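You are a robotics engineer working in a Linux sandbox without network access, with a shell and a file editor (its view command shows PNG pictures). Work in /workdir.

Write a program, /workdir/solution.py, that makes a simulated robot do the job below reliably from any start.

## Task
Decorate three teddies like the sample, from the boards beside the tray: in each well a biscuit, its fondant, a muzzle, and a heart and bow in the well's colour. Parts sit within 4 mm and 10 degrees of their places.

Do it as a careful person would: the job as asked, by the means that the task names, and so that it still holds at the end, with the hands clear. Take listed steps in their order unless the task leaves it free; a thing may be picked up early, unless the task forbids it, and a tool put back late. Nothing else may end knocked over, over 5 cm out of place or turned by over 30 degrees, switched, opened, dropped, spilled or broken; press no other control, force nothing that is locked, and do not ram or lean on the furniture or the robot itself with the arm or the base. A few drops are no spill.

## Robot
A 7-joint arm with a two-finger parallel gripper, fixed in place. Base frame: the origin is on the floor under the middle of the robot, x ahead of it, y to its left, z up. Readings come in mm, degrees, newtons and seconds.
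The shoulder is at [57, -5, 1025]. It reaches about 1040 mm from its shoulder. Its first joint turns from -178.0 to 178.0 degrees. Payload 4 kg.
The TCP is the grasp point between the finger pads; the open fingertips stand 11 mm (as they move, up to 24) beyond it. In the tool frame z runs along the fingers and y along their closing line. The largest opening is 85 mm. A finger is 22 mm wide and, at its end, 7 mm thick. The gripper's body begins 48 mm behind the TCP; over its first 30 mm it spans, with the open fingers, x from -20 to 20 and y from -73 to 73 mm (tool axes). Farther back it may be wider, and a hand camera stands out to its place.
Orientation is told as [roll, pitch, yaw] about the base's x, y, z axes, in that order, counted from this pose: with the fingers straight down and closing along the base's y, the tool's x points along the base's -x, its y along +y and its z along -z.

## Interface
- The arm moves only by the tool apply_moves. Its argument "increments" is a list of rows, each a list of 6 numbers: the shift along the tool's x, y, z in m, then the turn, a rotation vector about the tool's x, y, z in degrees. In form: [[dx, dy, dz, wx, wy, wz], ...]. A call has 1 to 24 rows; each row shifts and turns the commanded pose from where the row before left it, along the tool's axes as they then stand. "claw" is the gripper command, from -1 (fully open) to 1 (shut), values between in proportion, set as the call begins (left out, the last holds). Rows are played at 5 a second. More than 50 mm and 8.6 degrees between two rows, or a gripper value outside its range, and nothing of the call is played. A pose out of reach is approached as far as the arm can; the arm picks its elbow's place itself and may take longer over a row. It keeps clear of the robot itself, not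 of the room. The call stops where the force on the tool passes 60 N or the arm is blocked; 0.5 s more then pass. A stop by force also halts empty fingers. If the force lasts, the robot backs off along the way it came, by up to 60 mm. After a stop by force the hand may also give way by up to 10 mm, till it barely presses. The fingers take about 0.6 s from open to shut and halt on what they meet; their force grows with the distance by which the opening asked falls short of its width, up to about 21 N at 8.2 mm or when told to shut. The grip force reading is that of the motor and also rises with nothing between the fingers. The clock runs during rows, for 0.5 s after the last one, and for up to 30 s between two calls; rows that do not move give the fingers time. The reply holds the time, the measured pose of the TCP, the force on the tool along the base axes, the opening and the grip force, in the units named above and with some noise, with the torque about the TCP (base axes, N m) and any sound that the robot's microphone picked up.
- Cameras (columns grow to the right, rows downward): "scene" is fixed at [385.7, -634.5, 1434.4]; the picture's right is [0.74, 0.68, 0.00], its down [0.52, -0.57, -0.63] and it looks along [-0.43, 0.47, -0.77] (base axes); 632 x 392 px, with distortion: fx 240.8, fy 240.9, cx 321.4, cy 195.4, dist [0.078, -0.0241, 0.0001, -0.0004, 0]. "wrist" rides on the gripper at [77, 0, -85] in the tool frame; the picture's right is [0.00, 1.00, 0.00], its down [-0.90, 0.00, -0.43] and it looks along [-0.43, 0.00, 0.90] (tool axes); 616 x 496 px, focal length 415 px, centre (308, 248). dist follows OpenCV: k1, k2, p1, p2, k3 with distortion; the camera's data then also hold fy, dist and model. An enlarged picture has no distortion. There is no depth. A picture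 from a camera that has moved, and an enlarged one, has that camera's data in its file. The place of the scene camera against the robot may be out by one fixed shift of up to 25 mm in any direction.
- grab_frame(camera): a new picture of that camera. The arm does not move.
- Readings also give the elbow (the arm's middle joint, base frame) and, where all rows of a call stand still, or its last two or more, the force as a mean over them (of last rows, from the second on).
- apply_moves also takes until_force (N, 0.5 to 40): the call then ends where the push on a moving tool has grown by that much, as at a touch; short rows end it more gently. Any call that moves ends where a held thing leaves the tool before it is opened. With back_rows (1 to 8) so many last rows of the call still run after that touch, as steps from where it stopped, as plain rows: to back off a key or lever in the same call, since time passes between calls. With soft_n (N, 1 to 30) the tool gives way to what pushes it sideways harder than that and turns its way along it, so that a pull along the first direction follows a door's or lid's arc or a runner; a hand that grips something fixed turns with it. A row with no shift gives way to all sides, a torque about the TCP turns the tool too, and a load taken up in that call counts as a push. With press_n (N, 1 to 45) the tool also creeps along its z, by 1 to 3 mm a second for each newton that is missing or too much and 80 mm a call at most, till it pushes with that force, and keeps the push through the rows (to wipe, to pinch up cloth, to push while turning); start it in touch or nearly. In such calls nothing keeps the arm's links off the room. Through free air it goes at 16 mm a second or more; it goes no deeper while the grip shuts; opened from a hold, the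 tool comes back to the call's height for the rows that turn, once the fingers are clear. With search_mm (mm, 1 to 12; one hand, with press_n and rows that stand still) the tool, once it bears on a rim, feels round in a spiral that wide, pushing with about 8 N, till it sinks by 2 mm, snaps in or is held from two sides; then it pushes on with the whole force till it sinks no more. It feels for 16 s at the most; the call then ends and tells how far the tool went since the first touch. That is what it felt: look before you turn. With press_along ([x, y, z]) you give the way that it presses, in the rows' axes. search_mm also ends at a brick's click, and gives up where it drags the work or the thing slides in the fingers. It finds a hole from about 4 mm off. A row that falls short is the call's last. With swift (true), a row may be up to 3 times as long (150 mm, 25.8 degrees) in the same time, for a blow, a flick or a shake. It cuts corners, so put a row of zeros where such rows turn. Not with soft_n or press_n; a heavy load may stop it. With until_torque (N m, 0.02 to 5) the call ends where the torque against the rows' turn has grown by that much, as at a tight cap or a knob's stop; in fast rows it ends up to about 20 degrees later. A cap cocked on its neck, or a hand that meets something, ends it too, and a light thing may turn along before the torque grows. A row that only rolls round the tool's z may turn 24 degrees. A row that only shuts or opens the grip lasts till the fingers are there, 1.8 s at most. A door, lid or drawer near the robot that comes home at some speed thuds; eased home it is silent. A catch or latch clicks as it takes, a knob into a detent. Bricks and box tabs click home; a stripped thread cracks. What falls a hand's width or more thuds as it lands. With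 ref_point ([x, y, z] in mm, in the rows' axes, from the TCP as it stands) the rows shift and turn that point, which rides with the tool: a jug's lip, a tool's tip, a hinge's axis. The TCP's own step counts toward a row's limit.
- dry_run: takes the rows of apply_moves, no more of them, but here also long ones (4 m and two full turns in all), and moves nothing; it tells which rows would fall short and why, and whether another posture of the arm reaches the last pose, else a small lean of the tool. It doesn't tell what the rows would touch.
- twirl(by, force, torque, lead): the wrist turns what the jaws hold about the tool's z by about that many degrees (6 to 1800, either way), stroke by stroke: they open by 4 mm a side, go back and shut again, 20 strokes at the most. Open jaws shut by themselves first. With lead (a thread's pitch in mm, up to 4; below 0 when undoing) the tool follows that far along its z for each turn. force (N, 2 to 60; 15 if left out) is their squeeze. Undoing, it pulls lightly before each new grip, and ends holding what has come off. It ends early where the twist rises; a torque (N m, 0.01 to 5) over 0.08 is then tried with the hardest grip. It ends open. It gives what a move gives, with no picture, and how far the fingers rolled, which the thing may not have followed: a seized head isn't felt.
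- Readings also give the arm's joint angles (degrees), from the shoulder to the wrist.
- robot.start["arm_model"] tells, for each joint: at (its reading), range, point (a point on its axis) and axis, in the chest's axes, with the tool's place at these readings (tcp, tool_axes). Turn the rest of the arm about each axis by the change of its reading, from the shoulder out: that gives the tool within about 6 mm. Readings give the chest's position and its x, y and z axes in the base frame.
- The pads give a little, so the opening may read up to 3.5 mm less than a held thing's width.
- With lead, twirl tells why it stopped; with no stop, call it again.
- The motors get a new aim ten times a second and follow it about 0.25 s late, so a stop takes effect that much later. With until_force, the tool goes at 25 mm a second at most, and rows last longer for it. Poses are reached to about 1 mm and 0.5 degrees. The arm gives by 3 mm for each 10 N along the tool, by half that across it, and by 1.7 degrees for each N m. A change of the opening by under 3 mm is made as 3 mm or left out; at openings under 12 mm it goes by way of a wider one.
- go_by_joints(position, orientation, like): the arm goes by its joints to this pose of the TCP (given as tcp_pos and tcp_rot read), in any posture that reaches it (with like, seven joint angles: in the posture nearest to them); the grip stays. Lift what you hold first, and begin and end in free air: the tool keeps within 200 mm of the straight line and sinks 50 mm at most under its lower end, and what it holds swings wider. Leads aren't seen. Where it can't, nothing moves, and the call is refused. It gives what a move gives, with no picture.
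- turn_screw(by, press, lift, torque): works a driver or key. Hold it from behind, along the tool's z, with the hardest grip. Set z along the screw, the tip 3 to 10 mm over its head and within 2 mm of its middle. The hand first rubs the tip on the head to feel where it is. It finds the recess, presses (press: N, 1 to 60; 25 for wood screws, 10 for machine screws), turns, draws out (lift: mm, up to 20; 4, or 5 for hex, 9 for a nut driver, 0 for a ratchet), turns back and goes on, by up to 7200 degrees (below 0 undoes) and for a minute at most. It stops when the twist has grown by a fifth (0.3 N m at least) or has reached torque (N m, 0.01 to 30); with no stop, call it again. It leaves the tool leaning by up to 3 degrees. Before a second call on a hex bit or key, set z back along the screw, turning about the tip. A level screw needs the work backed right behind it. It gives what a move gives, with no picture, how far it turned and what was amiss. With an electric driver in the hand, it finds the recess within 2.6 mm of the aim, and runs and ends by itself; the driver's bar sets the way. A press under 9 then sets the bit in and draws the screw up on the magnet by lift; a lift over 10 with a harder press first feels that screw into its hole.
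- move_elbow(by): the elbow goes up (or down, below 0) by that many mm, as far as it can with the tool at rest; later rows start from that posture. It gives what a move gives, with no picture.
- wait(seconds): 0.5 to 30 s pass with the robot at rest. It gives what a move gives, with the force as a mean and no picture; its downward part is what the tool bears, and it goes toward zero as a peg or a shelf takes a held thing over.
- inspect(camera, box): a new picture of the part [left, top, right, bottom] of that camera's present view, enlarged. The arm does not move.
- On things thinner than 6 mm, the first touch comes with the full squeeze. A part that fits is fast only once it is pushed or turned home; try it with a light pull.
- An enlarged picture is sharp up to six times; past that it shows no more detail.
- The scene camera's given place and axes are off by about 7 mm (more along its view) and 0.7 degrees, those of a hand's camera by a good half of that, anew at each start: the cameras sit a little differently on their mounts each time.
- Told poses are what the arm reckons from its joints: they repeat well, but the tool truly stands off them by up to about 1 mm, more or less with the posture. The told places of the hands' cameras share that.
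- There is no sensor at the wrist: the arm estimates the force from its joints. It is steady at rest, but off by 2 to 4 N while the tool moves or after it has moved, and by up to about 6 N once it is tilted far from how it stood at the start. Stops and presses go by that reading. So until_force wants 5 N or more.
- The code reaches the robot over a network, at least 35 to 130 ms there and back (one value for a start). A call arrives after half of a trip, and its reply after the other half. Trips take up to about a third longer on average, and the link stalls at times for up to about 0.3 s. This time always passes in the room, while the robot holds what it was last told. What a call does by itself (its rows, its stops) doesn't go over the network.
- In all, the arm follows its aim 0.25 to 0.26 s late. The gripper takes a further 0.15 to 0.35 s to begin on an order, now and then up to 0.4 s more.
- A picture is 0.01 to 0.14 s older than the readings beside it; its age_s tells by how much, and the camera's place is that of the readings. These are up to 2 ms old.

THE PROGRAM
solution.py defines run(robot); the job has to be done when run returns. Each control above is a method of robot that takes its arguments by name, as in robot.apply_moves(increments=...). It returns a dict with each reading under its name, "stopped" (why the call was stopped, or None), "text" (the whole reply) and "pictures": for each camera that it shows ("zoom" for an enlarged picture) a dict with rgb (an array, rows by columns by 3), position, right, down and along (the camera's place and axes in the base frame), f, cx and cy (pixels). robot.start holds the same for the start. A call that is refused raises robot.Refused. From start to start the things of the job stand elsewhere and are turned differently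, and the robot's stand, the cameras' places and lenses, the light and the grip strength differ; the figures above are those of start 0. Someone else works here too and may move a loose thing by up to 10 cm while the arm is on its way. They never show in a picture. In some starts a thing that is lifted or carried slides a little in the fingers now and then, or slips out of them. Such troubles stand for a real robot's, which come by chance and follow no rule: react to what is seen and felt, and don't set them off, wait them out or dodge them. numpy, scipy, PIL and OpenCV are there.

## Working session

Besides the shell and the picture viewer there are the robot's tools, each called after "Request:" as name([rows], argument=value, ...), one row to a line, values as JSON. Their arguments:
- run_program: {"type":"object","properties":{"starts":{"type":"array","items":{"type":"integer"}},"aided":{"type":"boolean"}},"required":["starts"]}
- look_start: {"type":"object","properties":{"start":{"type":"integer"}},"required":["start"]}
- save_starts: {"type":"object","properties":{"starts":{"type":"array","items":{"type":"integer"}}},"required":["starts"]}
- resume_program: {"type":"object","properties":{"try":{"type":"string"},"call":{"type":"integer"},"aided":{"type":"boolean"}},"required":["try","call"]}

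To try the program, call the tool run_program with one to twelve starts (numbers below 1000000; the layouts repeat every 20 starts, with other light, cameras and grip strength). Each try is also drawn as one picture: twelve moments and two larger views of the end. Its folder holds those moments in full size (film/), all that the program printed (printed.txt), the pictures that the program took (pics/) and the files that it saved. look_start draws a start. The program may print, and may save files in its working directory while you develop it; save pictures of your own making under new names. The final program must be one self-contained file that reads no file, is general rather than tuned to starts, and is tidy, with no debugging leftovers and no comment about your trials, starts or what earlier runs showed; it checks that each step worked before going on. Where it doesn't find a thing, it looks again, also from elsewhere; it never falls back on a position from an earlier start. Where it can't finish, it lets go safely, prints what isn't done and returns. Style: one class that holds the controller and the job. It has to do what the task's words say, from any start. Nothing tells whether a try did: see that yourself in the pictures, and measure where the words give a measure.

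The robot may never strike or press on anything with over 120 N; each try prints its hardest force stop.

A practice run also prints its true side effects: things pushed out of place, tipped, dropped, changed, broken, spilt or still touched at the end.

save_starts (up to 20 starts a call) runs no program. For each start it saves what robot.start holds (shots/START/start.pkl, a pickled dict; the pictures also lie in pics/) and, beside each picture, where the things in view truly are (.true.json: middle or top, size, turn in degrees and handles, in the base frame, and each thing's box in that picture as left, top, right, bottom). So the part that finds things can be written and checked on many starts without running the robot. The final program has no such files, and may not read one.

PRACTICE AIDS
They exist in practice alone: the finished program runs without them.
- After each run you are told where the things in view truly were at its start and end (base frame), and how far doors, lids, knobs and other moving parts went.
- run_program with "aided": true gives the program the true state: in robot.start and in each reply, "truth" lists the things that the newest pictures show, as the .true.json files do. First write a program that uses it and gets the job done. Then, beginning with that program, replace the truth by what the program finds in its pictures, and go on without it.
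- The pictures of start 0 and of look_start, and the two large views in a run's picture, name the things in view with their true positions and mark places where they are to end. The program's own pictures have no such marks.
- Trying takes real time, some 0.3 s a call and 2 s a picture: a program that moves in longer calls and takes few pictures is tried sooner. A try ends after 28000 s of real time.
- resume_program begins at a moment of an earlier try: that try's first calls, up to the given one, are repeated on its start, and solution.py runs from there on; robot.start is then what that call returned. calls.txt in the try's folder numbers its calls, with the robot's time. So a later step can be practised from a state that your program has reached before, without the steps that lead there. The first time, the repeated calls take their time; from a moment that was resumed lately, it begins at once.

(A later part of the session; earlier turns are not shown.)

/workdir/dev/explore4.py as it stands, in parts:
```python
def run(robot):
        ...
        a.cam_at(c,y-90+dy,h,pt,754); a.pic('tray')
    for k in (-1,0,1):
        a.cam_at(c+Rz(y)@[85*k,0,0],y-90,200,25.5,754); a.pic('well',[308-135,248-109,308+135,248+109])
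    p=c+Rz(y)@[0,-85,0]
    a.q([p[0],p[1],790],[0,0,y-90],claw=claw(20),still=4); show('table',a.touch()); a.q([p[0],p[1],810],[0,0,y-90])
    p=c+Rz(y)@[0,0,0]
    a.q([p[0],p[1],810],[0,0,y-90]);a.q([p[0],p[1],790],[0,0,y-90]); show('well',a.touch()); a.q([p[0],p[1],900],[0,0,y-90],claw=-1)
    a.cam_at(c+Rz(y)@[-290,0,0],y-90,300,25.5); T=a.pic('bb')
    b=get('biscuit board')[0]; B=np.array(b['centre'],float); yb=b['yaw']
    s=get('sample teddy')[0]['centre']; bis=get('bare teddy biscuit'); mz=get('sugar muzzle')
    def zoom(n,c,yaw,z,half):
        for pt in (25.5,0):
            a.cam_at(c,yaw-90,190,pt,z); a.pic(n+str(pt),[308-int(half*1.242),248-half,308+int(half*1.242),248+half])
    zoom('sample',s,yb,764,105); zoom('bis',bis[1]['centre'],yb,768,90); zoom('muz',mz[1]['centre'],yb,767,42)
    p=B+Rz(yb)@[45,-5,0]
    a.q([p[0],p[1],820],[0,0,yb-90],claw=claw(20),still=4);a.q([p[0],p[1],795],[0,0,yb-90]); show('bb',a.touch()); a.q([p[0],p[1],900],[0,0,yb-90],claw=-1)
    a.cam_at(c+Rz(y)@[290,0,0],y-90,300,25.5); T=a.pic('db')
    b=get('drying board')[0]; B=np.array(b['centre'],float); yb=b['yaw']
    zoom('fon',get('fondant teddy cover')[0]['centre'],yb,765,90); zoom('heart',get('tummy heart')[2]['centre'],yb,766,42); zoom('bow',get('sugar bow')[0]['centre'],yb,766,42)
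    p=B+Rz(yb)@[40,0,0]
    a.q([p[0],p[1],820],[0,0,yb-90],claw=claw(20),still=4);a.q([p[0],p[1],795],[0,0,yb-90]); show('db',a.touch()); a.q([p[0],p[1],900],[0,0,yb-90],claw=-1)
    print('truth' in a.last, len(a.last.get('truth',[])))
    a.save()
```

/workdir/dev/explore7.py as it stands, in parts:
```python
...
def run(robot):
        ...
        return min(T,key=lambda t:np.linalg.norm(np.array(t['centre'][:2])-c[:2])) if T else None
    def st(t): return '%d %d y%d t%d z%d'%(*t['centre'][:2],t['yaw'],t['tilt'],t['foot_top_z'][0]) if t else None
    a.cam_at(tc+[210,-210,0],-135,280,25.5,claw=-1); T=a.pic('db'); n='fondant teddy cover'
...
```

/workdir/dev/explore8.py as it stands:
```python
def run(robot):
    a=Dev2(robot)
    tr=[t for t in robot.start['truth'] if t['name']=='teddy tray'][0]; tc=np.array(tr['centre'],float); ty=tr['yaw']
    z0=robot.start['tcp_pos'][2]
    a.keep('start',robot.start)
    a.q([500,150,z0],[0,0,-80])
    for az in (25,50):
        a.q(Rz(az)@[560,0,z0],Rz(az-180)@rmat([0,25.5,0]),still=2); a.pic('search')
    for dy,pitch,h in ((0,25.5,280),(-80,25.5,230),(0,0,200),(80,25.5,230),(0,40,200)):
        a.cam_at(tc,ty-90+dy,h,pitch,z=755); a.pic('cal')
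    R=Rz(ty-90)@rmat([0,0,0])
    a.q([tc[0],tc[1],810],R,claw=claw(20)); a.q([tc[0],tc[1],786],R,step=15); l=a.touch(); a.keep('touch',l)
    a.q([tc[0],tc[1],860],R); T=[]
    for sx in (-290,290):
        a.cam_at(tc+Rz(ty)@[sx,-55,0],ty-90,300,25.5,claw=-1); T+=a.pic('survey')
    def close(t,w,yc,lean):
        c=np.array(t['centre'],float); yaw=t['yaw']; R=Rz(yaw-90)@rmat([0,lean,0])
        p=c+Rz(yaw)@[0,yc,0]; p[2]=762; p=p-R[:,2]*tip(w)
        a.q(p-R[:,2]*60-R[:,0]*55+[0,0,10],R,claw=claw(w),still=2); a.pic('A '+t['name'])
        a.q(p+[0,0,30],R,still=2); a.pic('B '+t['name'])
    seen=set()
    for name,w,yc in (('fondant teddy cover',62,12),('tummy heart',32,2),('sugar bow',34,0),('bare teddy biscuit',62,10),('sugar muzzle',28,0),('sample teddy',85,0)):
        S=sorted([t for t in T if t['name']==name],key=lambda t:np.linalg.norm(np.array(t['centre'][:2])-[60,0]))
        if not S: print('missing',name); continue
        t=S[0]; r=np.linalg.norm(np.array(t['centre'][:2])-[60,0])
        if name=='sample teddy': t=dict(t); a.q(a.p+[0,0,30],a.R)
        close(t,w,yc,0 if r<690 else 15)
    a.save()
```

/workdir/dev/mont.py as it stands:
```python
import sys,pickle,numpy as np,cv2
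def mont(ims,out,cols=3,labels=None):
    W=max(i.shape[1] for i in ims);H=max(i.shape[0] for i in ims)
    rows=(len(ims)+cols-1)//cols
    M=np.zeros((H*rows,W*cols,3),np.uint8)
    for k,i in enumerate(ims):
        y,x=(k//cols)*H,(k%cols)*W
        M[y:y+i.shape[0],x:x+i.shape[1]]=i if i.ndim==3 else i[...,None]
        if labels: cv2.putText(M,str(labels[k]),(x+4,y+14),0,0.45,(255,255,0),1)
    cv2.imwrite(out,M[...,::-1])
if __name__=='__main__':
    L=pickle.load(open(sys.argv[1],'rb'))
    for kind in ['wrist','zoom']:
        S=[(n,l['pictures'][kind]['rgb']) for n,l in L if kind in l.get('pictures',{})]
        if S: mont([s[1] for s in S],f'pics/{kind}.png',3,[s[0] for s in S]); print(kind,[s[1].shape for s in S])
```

View /workdir/pics/a.png

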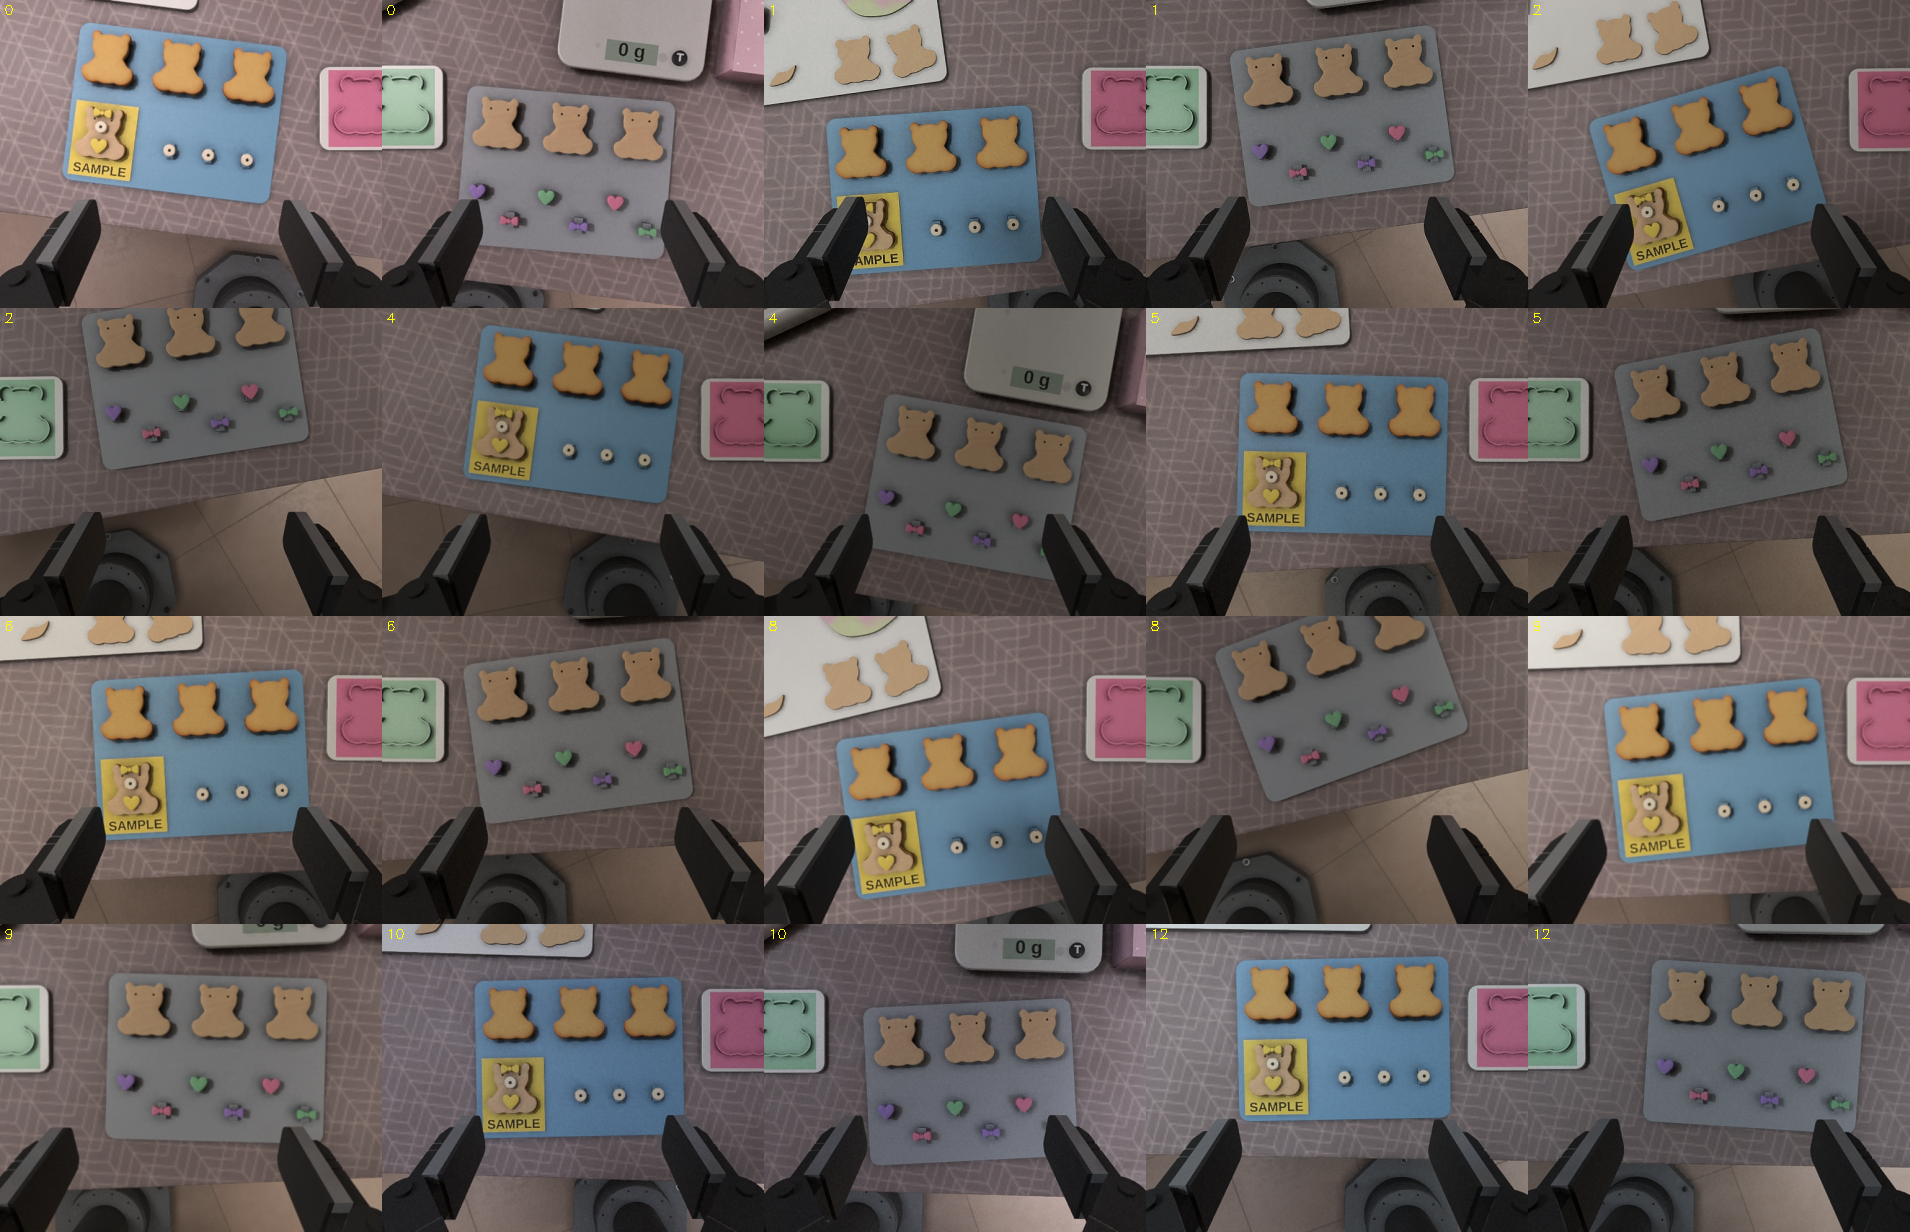

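```bash
cd /workdir; mkdir -p src; cat > src/1_head.py <<'E'
"""Decorates the three teddies in the tray like the sample.

The hand camera is calibrated on the tray, then every part is found by its outline and colour,
measured from two sides, carried to its well, set down and checked.  Units: mm, degrees, newtons.
A pose is a 4 x 4 matrix.  A part's frame lies in the middle of its underside, with y towards
the teddy's head; the tray's frame lies on the floor of its wells.
"""
import itertools
from types import SimpleNamespace

import cv2
import numpy as np
from scipy.optimize import least_squares
from scipy.spatial.transform import Rotation


def frame(at=(0, 0, 0), yaw=0.0, pitch=0.0, roll=0.0):
    pose = np.eye(4)
    pose[:3, :3] = Rotation.from_euler('xyz', [roll, pitch, yaw], degrees=True).as_matrix()
    pose[:3, 3] = at
    return pose


def nudge(change):
    """The pose for a shift and a rotation vector."""
    pose = frame(change[:3])
    pose[:3, :3] = Rotation.from_rotvec(change[3:], degrees=True).as_matrix()
    return pose


def change_between(first, second):
    """The shift and rotation vector that lead from one pose to another, in the first's axes."""
    step = np.linalg.inv(first) @ second
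    return np.r_[step[:3, 3], Rotation.from_matrix(step[:3, :3]).as_rotvec(degrees=True)]


def apply(pose, points):
    return np.asarray(points, float) @ pose[:3, :3].T + pose[:3, 3]


def raised(pose, by):
    return frame((0, 0, by)) @ pose


def wrap(angle, period=360.0):
    return (angle + period / 2) % period - period / 2


def yaw_of(pose):
    return np.degrees(np.arctan2(pose[1, 0], pose[0, 0]))


def tilt_of(pose):
    return np.degrees(np.arccos(np.clip(pose[2, 2], -1, 1)))


def gap(first, second):
    """The distance between two poses as seen from above."""
    return np.linalg.norm(first[:2, 3] - second[:2, 3])


def outline(half, spacing):
    """Evenly spaced points and outward normals of a mirrored shape, from its right half."""
    half = np.array(half, float)
    loop = np.vstack([half, half[-2::-1] * (-1, 1)])
    run = np.r_[0, np.cumsum(np.linalg.norm(np.diff(loop, axis=0), axis=1))]
    stations = np.linspace(0, run[-1], 2 * round(run[-1] / spacing / 2), endpoint=False)

    def at(s):
        return np.stack([np.interp(s % run[-1], run, loop[:, i]) for i in (0, 1)] + [0 * s], -1)

    normals = np.cross((0, 0, 1), at(stations + 0.7) - at(stations - 0.7))
    return at(stations), normals / np.linalg.norm(normals, axis=1, keepdims=True)


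def sample(image, pixels):
    """Interpolated values of an image on a two-dimensional array of pixel positions."""
    grid = (pixels - 0.5).astype(np.float32)
    return cv2.remap(image, grid, None, cv2.INTER_LINEAR, borderMode=cv2.BORDER_CONSTANT)


E
python - <<'E'
import pickle,numpy as np,sys,cv2
sys.path.insert(0,'dev')
from mont import mont
ims=[];lab=[]
for s in [4,9]:
    L=pickle.load(open(f'runs/012_start{s}/log.pkl','rb'))
    for n,l in L:
        if n in('search','cal'): ims.append(cv2.resize(l['pictures']['wrist']['rgb'],None,fx=.62,fy=.62,interpolation=cv2.INTER_AREA)); lab.append(f'{s} {n}')
L=pickle.load(open(f'runs/012_start2/log.pkl','rb'))
for n,l in L:
    if n[0] in 'AB': ims.append(cv2.resize(l['pictures']['wrist']['rgb'],None,fx=.62,fy=.62,interpolation=cv2.INTER_AREA)); lab.append(n)
mont(ims[:25],'pics/a.png',5,lab)
print(L[0][1].keys()); print(L[0][1]['pictures']['wrist'].keys()); print(L[0][1]['text'][:1500])
E
```

```text
dict_keys(['stopped', 'text', 'clock', 'tcp_pos', 'tcp_rot', 'ft_force', 'ft_torque', 'width', 'gripper_force', 'joint angles', 'elbow', 'chest position', 'chest axes', 'truth', 'pictures', 'arm_model'])
dict_keys(['position', 'right', 'down', 'along', 'f', 'cx', 'cy', 'age_s', 'rgb'])
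clock: 0.0
tcp_pos: [366.2, 277.3, 1034.0]
tcp_rot: [0.0, 0.0, 0.0]
ft_force: [0.0, 0.0, 0.0]
ft_torque: [0.0, 0.0, 0.0]
width: 85.1
gripper_force: 0.1
joint angles: [35.1, 15.7, -9.1, 90.5, 2.6, 74.0, 135.4]
elbow: [155.9, 60.9, 1430.1]
chest position: [-0.2, -0.1, 1024.7]
chest axes: [[1.0, 0.0, 0.0], [0.0, 1.0, 0.0], [0.0, 0.0, 1.0]]
```

View /workdir/pics/a.png

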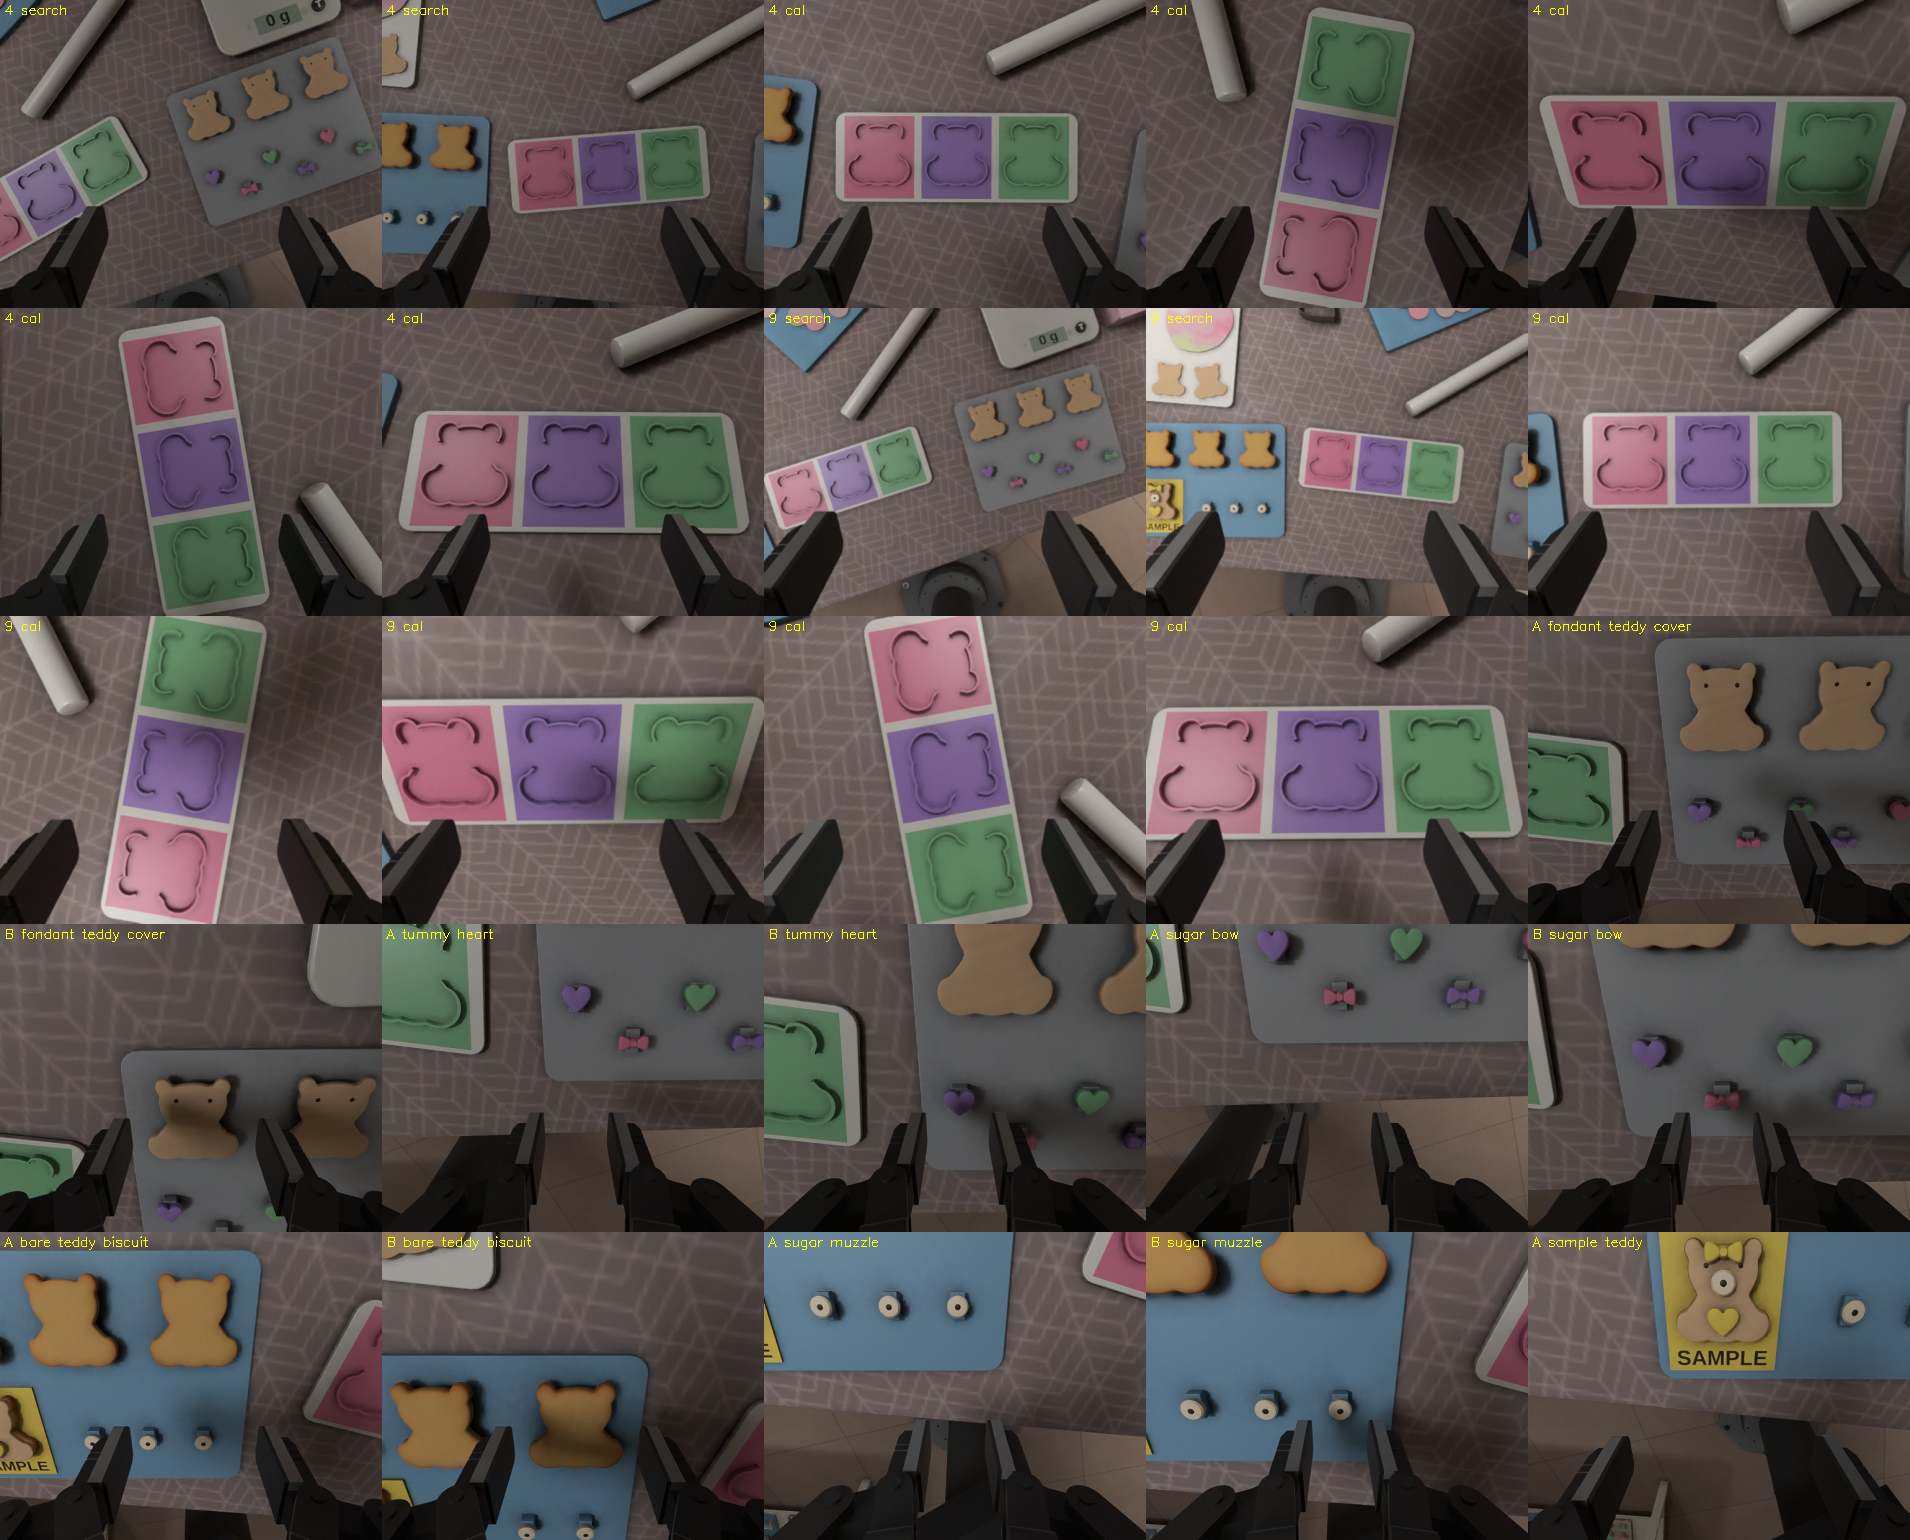

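```bash
cd /workdir; cat > src/2_const.py <<'E'
# The tray: three coloured panels in a row, each with a teddy-shaped well.
WELLS = ('pink', 'purple', 'green')
PITCH = 86.0
PANEL = (78.0, 92.0)
WELL_OFFSET = 4.0
RIM_HEIGHT = 4.0
TRAY_FLOOR = 5.0
PEG_HEIGHT = 7.0

# Colours as (log red/green, log blue/green), with the tray's white at zero.
COLOURS = {'pink': (0.55, 0.20), 'purple': (0.22, 0.46), 'green': (-0.36, -0.25)}

# The hand: how far the fingertips stand beyond the TCP at each opening, and the camera's mount.
OPENINGS = (0.0, 12.3, 20.4, 30.3, 44.4, 55.2, 70.5, 85.2)
TIPS = (23.7, 24.0, 23.7, 23.3, 21.7, 19.8, 16.0, 10.7)
FULL_OPEN = 85.0
FINGER_HALF_WIDTH = 11.0
DOWN = np.diag([-1.0, 1.0, -1.0, 1.0])


def tip_length(opening):
    return float(np.interp(opening, OPENINGS, TIPS))


def tool_pose(reply):
    roll, pitch, yaw = reply['tcp_rot']
    return frame(reply['tcp_pos'], yaw, pitch, roll) @ DOWN


E
cat > dev/v1.py <<'E'
class Job:
    def __init__(self):
        self.eye=np.eye(4); self.white=np.zeros(3,np.float32)
    def _view(self, picture, tool, opening):
        axes = np.array([picture['right'], picture['down'], picture['along']], float).T
        mount = frame(picture['position'])
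        mount[:3, :3] = Rotation.from_matrix(axes).as_matrix()
        logs = np.log(cv2.GaussianBlur(picture['rgb'].astype(np.float32), (0, 0), 0.8) + 4)
        red, green, blue = np.moveaxis(logs, -1, 0)
        view = SimpleNamespace(mount=mount, focal=picture['f'], centre=np.array([picture['cx'], picture['cy']]),
                               colour=np.dstack([red - green, blue - green, logs.mean(-1)]), rgb=picture['rgb'], tool=tool,opening=opening)
        view.clear=self._clear(view,tool,opening)
        return view
    def _clear(self,view,tool,opening):
        clear = np.zeros(view.colour.shape[:2], np.float32)
        clear[2:-2, 2:-2] = 1
        half, tip = opening / 2, tip_length(opening)
        finger = [(x, half + y, tip + z) for x in (-12, 12) for y, z in ((-0.7, 1), (8.5, 1), (-0.7, -40), (16, -40))]
        link = [(x, half + y, tip + z) for x in (-20, 20) for y, z in ((3, -36), (24, -36), (3, -75), (45, -75))]
        for side, corners in itertools.product((-1, 1), (finger, link)):
            pixels = self._project(view, apply(tool, np.multiply(corners, (1, side, 1))))
            cv2.fillConvexPoly(clear, cv2.convexHull(pixels.astype(np.int32)), 0)
        return clear
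    def _project(self, view, points, eye=None):
        camera = view.mount @ (self.eye if eye is None else eye)
        local = (points - camera[:3, 3]) @ camera[:3, :3]
        return local[..., :2] / np.maximum(local[..., 2:], 1) * view.focal + view.centre
    def _colours(self, view, points):
        pixels = self._project(view, points)
        return sample(view.colour, pixels) - self.white, sample(view.clear, pixels) > 0.99
    def _top_view(self, view, plane, radius, step):
        ticks = np.arange(-radius, radius + step / 2, step)
        grid = np.stack([*np.meshgrid(ticks, ticks), np.zeros((len(ticks),) * 2)], -1)
        points = apply(plane, grid)
        return (points, *self._colours(view, points))
    def _edges(self, view, points, normals, reach, likeness):
        steps = np.linspace(-reach, reach, 41)
        colours, clear = self._colours(view, points[:, None] + steps[:, None] * normals[:, None])
        profile = likeness(colours)
        fall = -np.gradient(profile, steps, axis=1)
        best = (fall * (1 - 0.4 * (steps / reach) ** 2)).argmax(1)
        peak = fall[np.arange(len(best)), best]
        weight = np.maximum(fall - 0.5 * peak[:, None], 0) * (abs(steps - steps[best, None]) < 1.2)
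        offset = weight @ steps / (weight.sum(1) + 1e-9)
        pixels = self._project(view, points + offset[:, None] * normals)
        return pixels, clear.all(1), peak
    def _misses(self, view, points, normals, pixels, eye=None):
        here = self._project(view, points, eye)
        along = self._project(view, points + np.cross((0, 0, 1), normals), eye) - here
        miss = pixels - here
        return (miss[:, 0] * along[:, 1] - miss[:, 1] * along[:, 0]) / (along ** 2).sum(1)
    def _match_tray(self, view, levels, yaws, step):
        x, y = np.meshgrid(np.arange(-132, 133, step), np.arange(-48, 49, step))
        pattern, mask = np.zeros(x.shape + (2,), np.float32), np.ones(x.shape, np.float32)
        for k, name in enumerate(WELLS):
            across = abs(x - (k - 1) * PITCH)
            pattern[(across < PANEL[0] / 2) & (abs(y) < PANEL[1] / 2)] = COLOURS[name]
            mask[(across < 24) & (abs(y - WELL_OFFSET) < 32)] = 0
        camera = view.mount
        best = (-1.0, None)
        for level, yaw in itertools.product(levels, yaws):
            distance = (level - camera[2, 3]) / camera[2, 2]
            plane = frame(apply(camera, (0, 0, distance)), yaw)
            points, colours, clear = self._top_view(view, plane, 0.8 * distance + 100, step)
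            tint = np.where(clear[..., None], colours[..., :2], 1e-3 * np.sin(points[..., :2])).astype(np.float32)
            score = np.nan_to_num(cv2.matchTemplate(tint, pattern, cv2.TM_CCOEFF_NORMED, mask=mask))
            row, column = np.unravel_index(score.argmax(), score.shape)
            if score[row, column] > best[0]:
                best = (score[row, column], frame(points[row + len(x) // 2, column + len(x[0]) // 2], yaw))
        return best
    def _spot_tray(self,view,level=None):
        top = view.mount[2, 3]
        levels = top - np.geomspace(180, 640, 10) if level is None else [level]
        score, tray = self._match_tray(view, levels, range(0, 360, 12), 6)
        levels = top - (top - tray[2, 3]) * np.linspace(0.9, 1.1, 7) if level is None else [level]
        return self._match_tray(view, levels, yaw_of(tray) + np.arange(-8, 9, 2), 3)
    def _fit_tray(self, views, tray, free, reaches=(6, 3, 2, 1.5)):
        """free: indices of x y z yaw + eye(6)"""
        points, normals, tints = [], [], []
        run = np.linspace(-0.85, 0.85, 15)[:, None]
        for k, name in enumerate(WELLS):
            for normal in np.array([(1, 0, 0), (-1, 0, 0), (0, 1, 0), (0, -1, 0)], float):
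                side = (normal + run * np.cross((0, 0, 1), normal)) * (PANEL[0] / 2, PANEL[1] / 2, 0)
                points += list(side + ((k - 1) * PITCH, 0, 0))
                normals += [normal] * len(run)
                tints += [np.divide(COLOURS[name], np.linalg.norm(COLOURS[name]))] * len(run)
        points, normals, tints = np.array(points), np.array(normals), np.array(tints)
        state = np.r_[tray[:3, 3], yaw_of(tray), change_between(np.eye(4), self.eye)]
        def placed(values):
            state[free] = values
            pose = frame(state[:3], state[3])
            return apply(pose, points), normals @ pose[:3, :3].T
        def misses(values):
            at = placed(values)
            return np.concatenate([self._misses(v, *at, px, nudge(state[4:]))[ok] for v, (px, ok) in zip(views, found)])
        for reach in reaches:
            at = placed(state[free])
            edges = [self._edges(v, *at, reach, lambda c: (c[..., :2] * tints[:, None]).sum(-1)) for v in views]
            found = [(px, clear & (peak > 0.02)) for px, clear, peak in edges]
            fit = least_squares(misses, state[free], loss='cauchy', f_scale=reach / 5)
            state[free] = fit.x
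            self.eye = nudge(state[4:])
        return frame(state[:3], state[3]), (abs(fit.fun) < 0.8).sum() / sum(e[1].sum() for e in edges), np.median(abs(fit.fun))
E
cat > dev/t1.py <<'E'
import pickle,sys,time
exec(open('src/1_head.py').read()+open('src/2_const.py').read()+open('dev/v1.py').read())
np.set_printoptions(suppress=True,precision=2,linewidth=200)
out={}
for s in [0,1,2,4,5,6,8,9,10,12]:
    L=pickle.load(open(f'runs/012_start{s}/log.pkl','rb')); J=Job()
    V=lambda l:J._view(l['pictures']['wrist'],tool_pose(l.get('arm',l)),l.get('arm',l)['width'])
    tr=[t for t in L[0][1]['truth'] if t['name']=='teddy tray'][0]
    print('start',s,tr['centre'],tr['yaw'])
    for n,l in L[:4]:
        t0=time.time(); v=V(l); sc,T=J._spot_tray(v); t1=time.time()-t0
        try: T2,q,m=J._fit_tray([v],T,[0,1,2,3])
        except Exception as e: print(e); continue
        print('  ',n,'%.2f'%sc,T[:3,3],'%.0f'%yaw_of(T),'|',T2[:3,3],'%.1f q %.2f m %.2f t %.1f'%(yaw_of(T2),q,m,t1))
    cal=[V(l) for n,l in L if n=='cal']
    T3,q,m=J._fit_tray(cal,T2,list(range(10)),(10,8,6,4,3,2,1.5))
    l=[l for n,l in L if n=='touch'][0]; z=l['tcp_pos'][2]-tip_length(l['width'])
    print('  free',T3[:3,3],'%.1f'%yaw_of(T3),change_between(np.eye(4),J.eye),'q %.2f m %.2f touch %.2f'%(q,m,z))
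    T3[2,3]=z; T3,q,m=J._fit_tray(cal,T3,[0,1,3,4,5,6,7,8,9],(4,2,1.5))
    print('  fixd',T3[:3,3],'%.1f'%yaw_of(T3),change_between(np.eye(4),J.eye),'q %.2f m %.2f'%(q,m))
    out[s]=(J.eye,T3)
pickle.dump(out,open('dev/cal.pkl','wb'))
E
python dev/t1.py
```

```text
start 0 [463.0, 505.0, 754.0] -38.0
   start 0.67 [774.15 405.32 493.23] -10 | [774.15 405.32 493.23] -10.0 q 0.00 m nan t 6.3
   search 0.79 [618.75 680.99 475.87] -130 | [625.06 708.51 433.21] -128.3 q 0.19 m 0.12 t 5.4
   search 0.96 [460.54 502.8  759.57] -38 | [462.21 505.06 751.35] -38.0 q 1.00 m 0.21 t 4.0
   cal 0.95 [463.11 504.87 749.81] -38 | [462.12 505.03 752.86] -38.0 q 1.00 m 0.20 t 3.5
  free [463.36 505.73 755.07] -37.7 [ 0.75 -0.28 -2.08  0.19 -0.01 -0.23] q 1.00 m 0.15 touch 755.99
  fixd [463.35 505.73 755.99] -37.7 [ 0.78  0.13 -2.96  0.27 -0.01 -0.22] q 1.00 m 0.18
start 1 [463.0, 442.0, 754.0] -53.0
   start 0.96 [466.4  439.57 748.77] -52 | [465.76 439.58 749.61] -53.0 q 0.99 m 0.26 t 4.4
   search 0.86 [463.86 439.91 759.24] -52 | [462.82 443.71 751.61] -53.0 q 1.00 m 0.13 t 4.2
   search 0.96 [460.55 442.66 758.44] -52 | [462.28 442.77 748.61] -53.0 q 1.00 m 0.14 t 4.3
   cal 0.94 [463.21 441.22 750.31] -52 | [462.61 442.59 750.37] -53.0 q 1.00 m 0.13 t 3.5
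  free [463.09 441.58 754.58] -52.6 [-1.46  0.42 -3.88  0.03  0.46 -0.37] q 1.00 m 0.12 touch 755.10
  fixd [463.09 441.59 755.1 ] -52.6 [-1.44  0.66 -4.39  0.07  0.46 -0.4 ] q 1.00 m 0.13
start 2 [465.0, 310.0, 754.0] -55.0
   start 0.97 [468.07 309.66 754.21] -54 | [467.83 310.55 751.98] -54.6 q 0.99 m 0.23 t 4.5
   search 0.88 [465.27 305.67 751.94] -56 | [463.44 305.81 750.91] -54.7 q 1.00 m 0.13 t 4.3
   search 0.79 [713.2 149.5 439.3] -144 | [707.78 150.57 445.5 ] -144.8 q 0.19 m 0.05 t 5.4
   cal 0.94 [465.03 306.93 750.41] -54 | [463.97 306.13 752.14] -54.7 q 1.00 m 0.15 t 3.7
  free [464.62 308.72 754.99] -54.9 [-1.18 -2.4  -2.49 -0.05 -0.11  0.22] q 1.00 m 0.14 touch 755.37
  fixd [464.62 308.72 755.37] -54.9 [-1.22 -2.18 -2.86 -0.01 -0.1   0.19] q 1.00 m 0.14
start 4 [407.0, 410.0, 754.0] -35.0
   start 0.96 [411.92 411.86 755.98] -36 | [416.18 412.42 749.38] -35.3 q 0.99 m 0.21 t 4.2
   search 0.79 [384.51 311.74 578.49] 54 | [387.29 307.11 590.32] 54.6 q 0.23 m 0.06 t 5.0
   search 0.96 [404.78 406.03 744.85] -36 | [404.82 405.6  746.6 ] -35.5 q 1.00 m 0.20 t 4.0
   cal 0.94 [407.05 405.53 750.41] -36 | [405.51 405.21 746.71] -35.4 q 1.00 m 0.17 t 3.5
  free [407.3  410.27 753.76] -34.9 [-0.36 -4.8  -6.71  0.08 -0.18 -0.52] q 1.00 m 0.16 touch 755.50
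  fixd [407.28 410.32 755.5 ] -34.9 [-0.34 -3.23 -8.39  0.39 -0.19 -0.57] q 0.94 m 0.21
start 5 [536.0, 328.0, 754.0] -48.0
   start 0.86 [535.25 325.63 761.14] -48 | [538.32 329.67 752.7 ] -48.3 q 0.88 m 0.24 t 4.7
   search 0.96 [531.29 323.89 757.58] -48 | [530.31 325.83 753.09] -48.2 q 1.00 m 0.22 t 4.3
   search 0.94 [535.97 322.68 743.4 ] -48 | [533.06 323.33 750.02] -48.2 q 0.99 m 0.13 t 4.5
   cal 0.93 [531.22 323.83 750.01] -48 | [531.9  324.46 753.62] -48.2 q 1.00 m 0.18 t 3.6
  free [533.82 327.32 754.26] -46.6 [-2.18 -3.26 -0.36 -0.01  0.24 -1.59] q 0.95 m 0.18 touch 754.69
  fixd [533.83 327.3  754.69] -46.6 [-2.32 -3.08 -0.71  0.02  0.27 -1.54] q 0.95 m 0.19
start 6 [438.0, 437.0, 754.0] -48.0
   start 0.97 [429.41 441.32 760.93] -48 | [432.01 442.97 754.67] -48.6 q 0.92 m 0.22 t 4.7
   search 0.89 [445.19 434.34 754.68] -48 | [444.94 435.94 756.22] -48.5 q 1.00 m 0.11 t 4.6
   search 0.97 [447.33 438.3  754.78] -48 | [446.11 437.59 757.33] -48.5 q 1.00 m 0.18 t 4.7
   cal 0.96 [444.04 436.31 759.07] -48 | [445.22 436.62 758.53] -48.5 q 0.99 m 0.19 t 3.9
  free [438.55 436.71 754.52] -48.1 [-3.57  3.54  4.27 -0.27 -0.16 -0.39] q 0.99 m 0.15 touch 754.97
  fixd [438.54 436.71 754.97] -48.1 [-3.56  3.73  3.84 -0.23 -0.16 -0.42] q 0.99 m 0.17
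start 8 [552.0, 323.0, 754.0] -58.0
   start 0.96 [542.14 316.13 762.96] -58 | [545.83 320.19 755.93] -58.6 q 0.93 m 0.35 t 5.2
   search 0.96 [556.53 327.18 760.2 ] -58 | [555.   327.22 759.85] -58.5 q 1.00 m 0.17 t 4.5
   search 0.94 [551.68 327.89 759.8 ] -58 | [554.12 326.44 757.16] -58.5 q 0.94 m 0.14 t 4.5
   cal 0.96 [553.93 325.45 759.37] -58 | [553.26 325.85 760.43] -58.5 q 1.00 m 0.18 t 3.5
  free [552.05 322.02 754.42] -58.3 [ 1.9   0.43  6.36 -0.52  0.14 -0.25] q 1.00 m 0.15 touch 755.39
  fixd [552.04 322.01 755.39] -58.3 [ 1.92  0.49  5.42 -0.51  0.14 -0.25] q 1.00 m 0.20
start 9 [438.0, 395.0, 754.0] -47.0
   start 0.96 [432.17 389.92 766.26] -46 | [433.86 390.02 761.34] -46.7 q 0.94 m 0.31 t 4.9
   search 0.93 [437.58 403.49 763.2 ] -46 | [436.56 402.27 764.19] -46.7 q 0.97 m 0.20 t 4.3
   search 0.97 [435.31 399.87 762.9 ] -46 | [435.59 400.39 762.98] -46.8 q 1.00 m 0.22 t 4.2
   cal 0.96 [435.92 400.89 768.83] -46 | [435.39 400.67 765.5 ] -46.7 q 1.00 m 0.20 t 3.4
  free [438.67 395.8  754.84] -46.6 [ 5.3   0.46 10.85 -0.09  0.09 -0.1 ] q 0.99 m 0.17 touch 755.69
  fixd [438.66 395.81 755.69] -46.6 [ 5.37  0.59 10.08 -0.06  0.07 -0.09] q 0.99 m 0.22
start 10 [446.0, 383.0, 754.0] -43.0
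   start 0.97 [445.36 383.84 746.08] -42 | [444.24 383.54 747.2 ] -42.9 q 0.99 m 0.29 t 4.7
   search 0.91 [449.12 384.39 756.8 ] -42 | [447.33 385.73 751.  ] -42.9 q 0.99 m 0.20 t 4.7
   search 0.96 [445.25 388.21 756.9 ] -42 | [447.48 386.75 748.81] -42.9 q 1.00 m 0.17 t 4.7
   cal 0.94 [447.36 384.53 750.21] -44 | [447.5  386.32 751.35] -43.0 q 0.98 m 0.19 t 3.9
  free [445.56 383.27 753.7 ] -43.4 [-1.49  1.57 -2.15 -0.4   0.36  0.38] q 0.98 m 0.15 touch 755.19
  fixd [445.6  383.3  755.19] -43.4 [-1.49  3.04 -3.63 -0.11  0.36  0.42] q 0.92 m 0.18
start 12 [447.0, 411.0, 754.0] -44.0
   start 0.82 [438.86 409.15 760.24] -44 | [439.26 413.72 755.5 ] -44.3 q 0.90 m 0.22 t 5.1
   search 0.95 [453.54 416.28 757.48] -44 | [451.79 416.55 756.86] -44.1 q 1.00 m 0.10 t 4.6
   search 0.97 [449.61 418.83 757.18] -44 | [450.32 417.39 757.05] -44.1 q 1.00 m 0.16 t 4.4
   cal 0.98 [449.38 415.95 759.27] -44 | [449.04 416.26 758.09] -44.1 q 1.00 m 0.17 t 3.5
  free [446.21 412.16 754.32] -43.6 [-0.09  0.34  4.33 -0.91  0.17 -0.49] q 1.00 m 0.16 touch 754.89
  fixd [446.21 412.16 754.89] -43.6 [-0.08  0.68  3.77 -0.84  0.17 -0.53] q 1.00 m 0.18
numpy/_core/fromnumeric.py:3860: RuntimeWarning: Mean of empty slice.
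  return _methods._mean(a, axis=axis, dtype=dtype,
numpy/_core/_methods.py:144: RuntimeWarning: invalid value encountered in scalar divide
  ret = ret.dtype.type(ret / rcount)
```

```bash
cd /workdir; python - <<'E'
s=open('dev/v1.py').read()
s=s.replace("state = np.r_[tray[:3, 3], yaw_of(tray), change_between(np.eye(4), self.eye)]","state = np.r_[tray[:3, 3], yaw_of(tray), change_between(np.eye(4), self.eye),0]; free=list(free)+[10]")
s=s.replace("return apply(pose, points), normals","return apply(pose, points+state[10]*normals), normals")
s=s.replace("nudge(state[4:])","nudge(state[4:10])")
s=s.replace("return frame(state[:3], state[3]), (abs","self.grow=state[10]\n        return frame(state[:3], state[3]), (abs")
open('dev/v1.py','w').write(s)
E
cat > dev/t2.py <<'E'
import pickle,sys,time
exec(open('src/1_head.py').read()+open('src/2_const.py').read()+open('dev/v1.py').read())
np.set_printoptions(suppress=True,precision=2,linewidth=200)
C=pickle.load(open('dev/cal.pkl','rb'))
for s in [0,1,4,5,10,12]:
    L=pickle.load(open(f'runs/012_start{s}/log.pkl','rb')); J=Job(); J.eye,T=C[s]
    V=lambda l:J._view(l['pictures']['wrist'],tool_pose(l.get('arm',l)),l.get('arm',l)['width'])
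    tr=[t for t in L[0][1]['truth'] if t['name']=='teddy tray'][0]
    l=[l for n,l in L if n=='touch'][0]; z=l['tcp_pos'][2]-tip_length(l['width'])
    print('start',s,tr['centre'],tr['yaw'],z,l['ft_force'])
    cal=[V(l) for n,l in L if n=='cal']
    for views in (cal,cal+[V(l) for n,l in L if n in('search','survey')]):
        T3,q,m=J._fit_tray(views,T,list(range(10)),(6,4,3,2,1.5))
        print('  free',T3[:3,3],'%.1f'%yaw_of(T3),change_between(np.eye(4),J.eye),'q %.2f m %.2f grow %.2f'%(q,m,J.grow))
    for v in cal:
        T4,q,m=J._fit_tray([v],T3,[0,1,2,3],(3,2,1.5)); print('     ',change_between(T3,T4)[[0,1,2,5]],'%.2f %.2f %.2f'%(q,m,J.grow))
E
python dev/t2.py
```

```text
start 0 [463.0, 505.0, 754.0] -38.0 755.9851851851852 [-1.2, 0.4, -0.4]
  free [463.36 505.71 755.09] -37.8 [ 0.71 -0.1  -1.53  0.23 -0.   -0.2 ] q 1.00 m 0.07 grow -0.24
  free [463.37 505.73 755.09] -37.8 [ 0.54 -0.15 -1.53  0.22  0.04 -0.18] q 1.00 m 0.08 grow -0.26
      [ 0.23 -0.04  0.09 -0.04] 1.00 0.07 -0.30
      [-0.07  0.03  0.07  0.01] 1.00 0.04 -0.24
      [ 0.02  0.02  0.06 -0.04] 1.00 0.04 -0.22
      [-0.06 -0.07 -0.09  0.01] 1.00 0.03 -0.24
      [-0.03  0.03 -0.15  0.04] 1.00 0.07 -0.22
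start 1 [463.0, 442.0, 754.0] -53.0 755.0999999999999 [-0.7, 0.0, 1.9]
  free [463.09 441.57 754.54] -52.6 [-1.46  0.54 -3.46  0.05  0.46 -0.39] q 1.00 m 0.06 grow -0.18
  free [463.09 441.58 754.53] -52.9 [-1.28  0.49 -3.44  0.04  0.42 -0.11] q 1.00 m 0.07 grow -0.21
      [-0.05 -0.08  0.03 -0.01] 1.00 0.04 -0.23
      [0.03 0.03 0.03 0.01] 1.00 0.04 -0.17
      [ 0.13 -0.04 -0.01  0.03] 1.00 0.03 -0.14
      [-0.02  0.03 -0.1  -0.02] 1.00 0.03 -0.17
      [-0.09 -0.02 -0.04 -0.02] 1.00 0.04 -0.16
start 4 [407.0, 410.0, 754.0] -35.0 755.4962962962964 [0.8, -3.5, -0.4]
  free [407.35 410.23 753.74] -35.1 [-0.37 -4.73 -5.95  0.08 -0.18 -0.34] q 1.00 m 0.09 grow -0.28
  free [407.36 410.23 753.75] -35.4 [-0.9  -4.73 -6.06  0.09 -0.05 -0.03] q 1.00 m 0.10 grow -0.28
      [0.23 0.06 0.11 0.01] 1.00 0.04 -0.33
      [ 0.06 -0.01  0.39  0.05] 1.00 0.06 -0.27
      [ 0.07 -0.02  0.06 -0.01] 1.00 0.04 -0.24
      [ 0.    0.03 -0.07 -0.04] 1.00 0.04 -0.27
      [-0.45 -0.05 -0.05  0.02] 1.00 0.05 -0.24
start 5 [536.0, 328.0, 754.0] -48.0 754.6851851851852 [0.7, -0.1, 0.3]
  free [533.91 327.21 754.25] -47.3 [-2.75 -3.16  0.56  0.    0.37 -0.91] q 0.93 m 0.11 grow -0.27
  free [533.85 327.23 754.32] -48.2 [-2.33 -2.62  0.65  0.14  0.28  0.02] q 0.94 m 0.14 grow -0.36
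      [-0.03  0.04 -0.41  0.  ] 1.00 0.04 -0.31
      [ 0.07  0.16 -0.04 -0.05] 1.00 0.05 -0.22
      [ 0.47 -0.17 -0.1  -0.  ] 1.00 0.04 -0.20
      [-0.11  0.03 -0.6  -0.  ] 1.00 0.09 -0.22
      [-0.97  0.02 -0.64  0.03] 1.00 0.08 -0.18
start 10 [446.0, 383.0, 754.0] -43.0 755.1851851851852 [-0.8, 0.4, 1.8]
  free [445.55 383.26 753.74] -43.5 [-1.53  1.88 -1.58 -0.35  0.37  0.53] q 1.00 m 0.16 grow -0.25
  free [445.51 383.22 754.31] -43.2 [-1.09  3.24 -2.24 -0.05  0.28  0.28] q 0.93 m 0.16 grow -0.32
      [-0.14  0.13  0.22 -0.06] 1.00 0.06 -0.31
      [ 0.12  0.14 -0.06  0.01] 1.00 0.04 -0.23
      [-0.05 -0.11  0.03  0.03] 1.00 0.04 -0.22
      [-0.12  0.19  0.12 -0.05] 1.00 0.05 -0.23
      [ 0.42 -0.68  0.3   0.01] 1.00 0.04 -0.20
start 12 [447.0, 411.0, 754.0] -44.0 754.8851851851853 [1.1, -0.2, 2.0]
  free [446.21 412.13 754.34] -43.6 [-0.13  0.53  4.83 -0.89  0.17 -0.43] q 1.00 m 0.09 grow -0.23
  free [446.19 412.13 754.47] -44.0 [ 0.45  1.06  4.78 -0.76  0.03 -0.12] q 1.00 m 0.12 grow -0.28
      [-0.19  0.13 -0.28  0.02] 1.00 0.05 -0.28
      [ 0.03  0.12  0.01 -0.  ] 1.00 0.05 -0.22
      [ 0.12 -0.2  -0.25  0.01] 1.00 0.03 -0.22
      [-0.09  0.04  0.1  -0.05] 1.00 0.03 -0.21
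      [ 0.06 -0.31  0.28 -0.01] 1.00 0.04 -0.19
```

```bash
cd /workdir; cat > dev/t3.py <<'E'
import pickle,sys,time,collections
exec(open('src/1_head.py').read()+open('src/2_const.py').read()+open('dev/v1.py').read())
import matplotlib; matplotlib.use('Agg'); import matplotlib.pyplot as plt
np.set_printoptions(suppress=True,precision=2,linewidth=200)
C=pickle.load(open('dev/cal.pkl','rb'))
D=collections.defaultdict(list)
P={'bare teddy biscuit':[(0,12),(0,-15),(-18,-18),(18,-18),(17,24),(-17,24),(0,0)],'fondant teddy cover':[(0,8),(0,-15),(-18,-18),(18,-18),(17,24),(-17,24),(0,0)],'tummy heart':[(0,0),(4,3),(-4,3),(0,-3)],'sugar bow':[(7,0),(-7,0)],'sugar muzzle':[(4,0),(-4,0),(0,4),(0,-4)],'sample teddy':[(0,-8),(2,-6),(7,30),(-7,30)],'biscuit board':[(40,0)],'drying board':[(0,0)]}
for s in C:
    L=pickle.load(open(f'runs/012_start{s}/log.pkl','rb')); J=Job(); J.eye,T=C[s]
    V=lambda l:J._view(l['pictures']['wrist'],tool_pose(l.get('arm',l)),l.get('arm',l)['width'])
    cal=[V(l) for n,l in L if n=='cal']
    T,q,m=J._fit_tray(cal+[V(l) for n,l in L if n=='survey'],T,[0,1,3,4,5,6,7,8,9],(3,2,1.5)); C[s]=(J.eye,T)
    W=[]
    for v in cal:
        c,ok=J._colours(v,apply(T,[[(x,y,0) for y in range(-40,41,5)] for x in (-43,43)])); W.append(np.median(c[ok],0))
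    J.white=np.median(W,0); print(s,J.white,np.std(W,0)); C[s]+=(J.white,)
    for v in cal:
        for k in range(3):
            c,ok=J._colours(v,apply(T,[[(86*(k-1),y,0) for y in (-20,0,20)]])); D['panel']+=list(c[ok])
        c,ok=J._colours(v,apply(T,[[(x,-70,-5) for x in (-50,0,50)]])); D['table']+=list(c[ok])
    for n,l in L:
        if n=='survey' or n[0] in 'AB':
            v=V(l)
            for t in l['truth']:
                if t['name'] in P:
                    z=t['foot_top_z'][1]-(7 if 'board' in t['name'] else 0)
                    c,ok=J._colours(v,apply(frame([*t['centre'][:2],z],t['yaw']),[[(x,y,0) for x,y in P[t['name']]]]))
                    if ok.any(): D[t['name']]+=list(c[ok]) if 'teddy' in t['name'] else [np.median(c[ok],0)]
pickle.dump(C,open('dev/cal2.pkl','wb'))
f,ax=plt.subplots(1,2,figsize=(18,9))
for k,v in D.items():
    v=np.array(v); ax[0].plot(v[:,0],v[:,1],'.',ms=3,label=k); ax[1].plot(np.hypot(v[:,0],v[:,1]),v[:,2],'.',ms=3); print(k,np.median(v,0),v.std(0))
ax[0].legend();ax[0].grid();ax[1].grid();ax[0].set_aspect(1);plt.tight_layout();plt.savefig('pics/a.png',dpi=80)
E
python dev/t3.py
```

```text
Traceback (most recent call last):
  File "/workdir/dev/t3.py", line 3, in <module>
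    import matplotlib; matplotlib.use('Agg'); import matplotlib.pyplot as plt
    ^^^^^^^^^^^^^^^^^
ModuleNotFoundError: No module named 'matplotlib'
```

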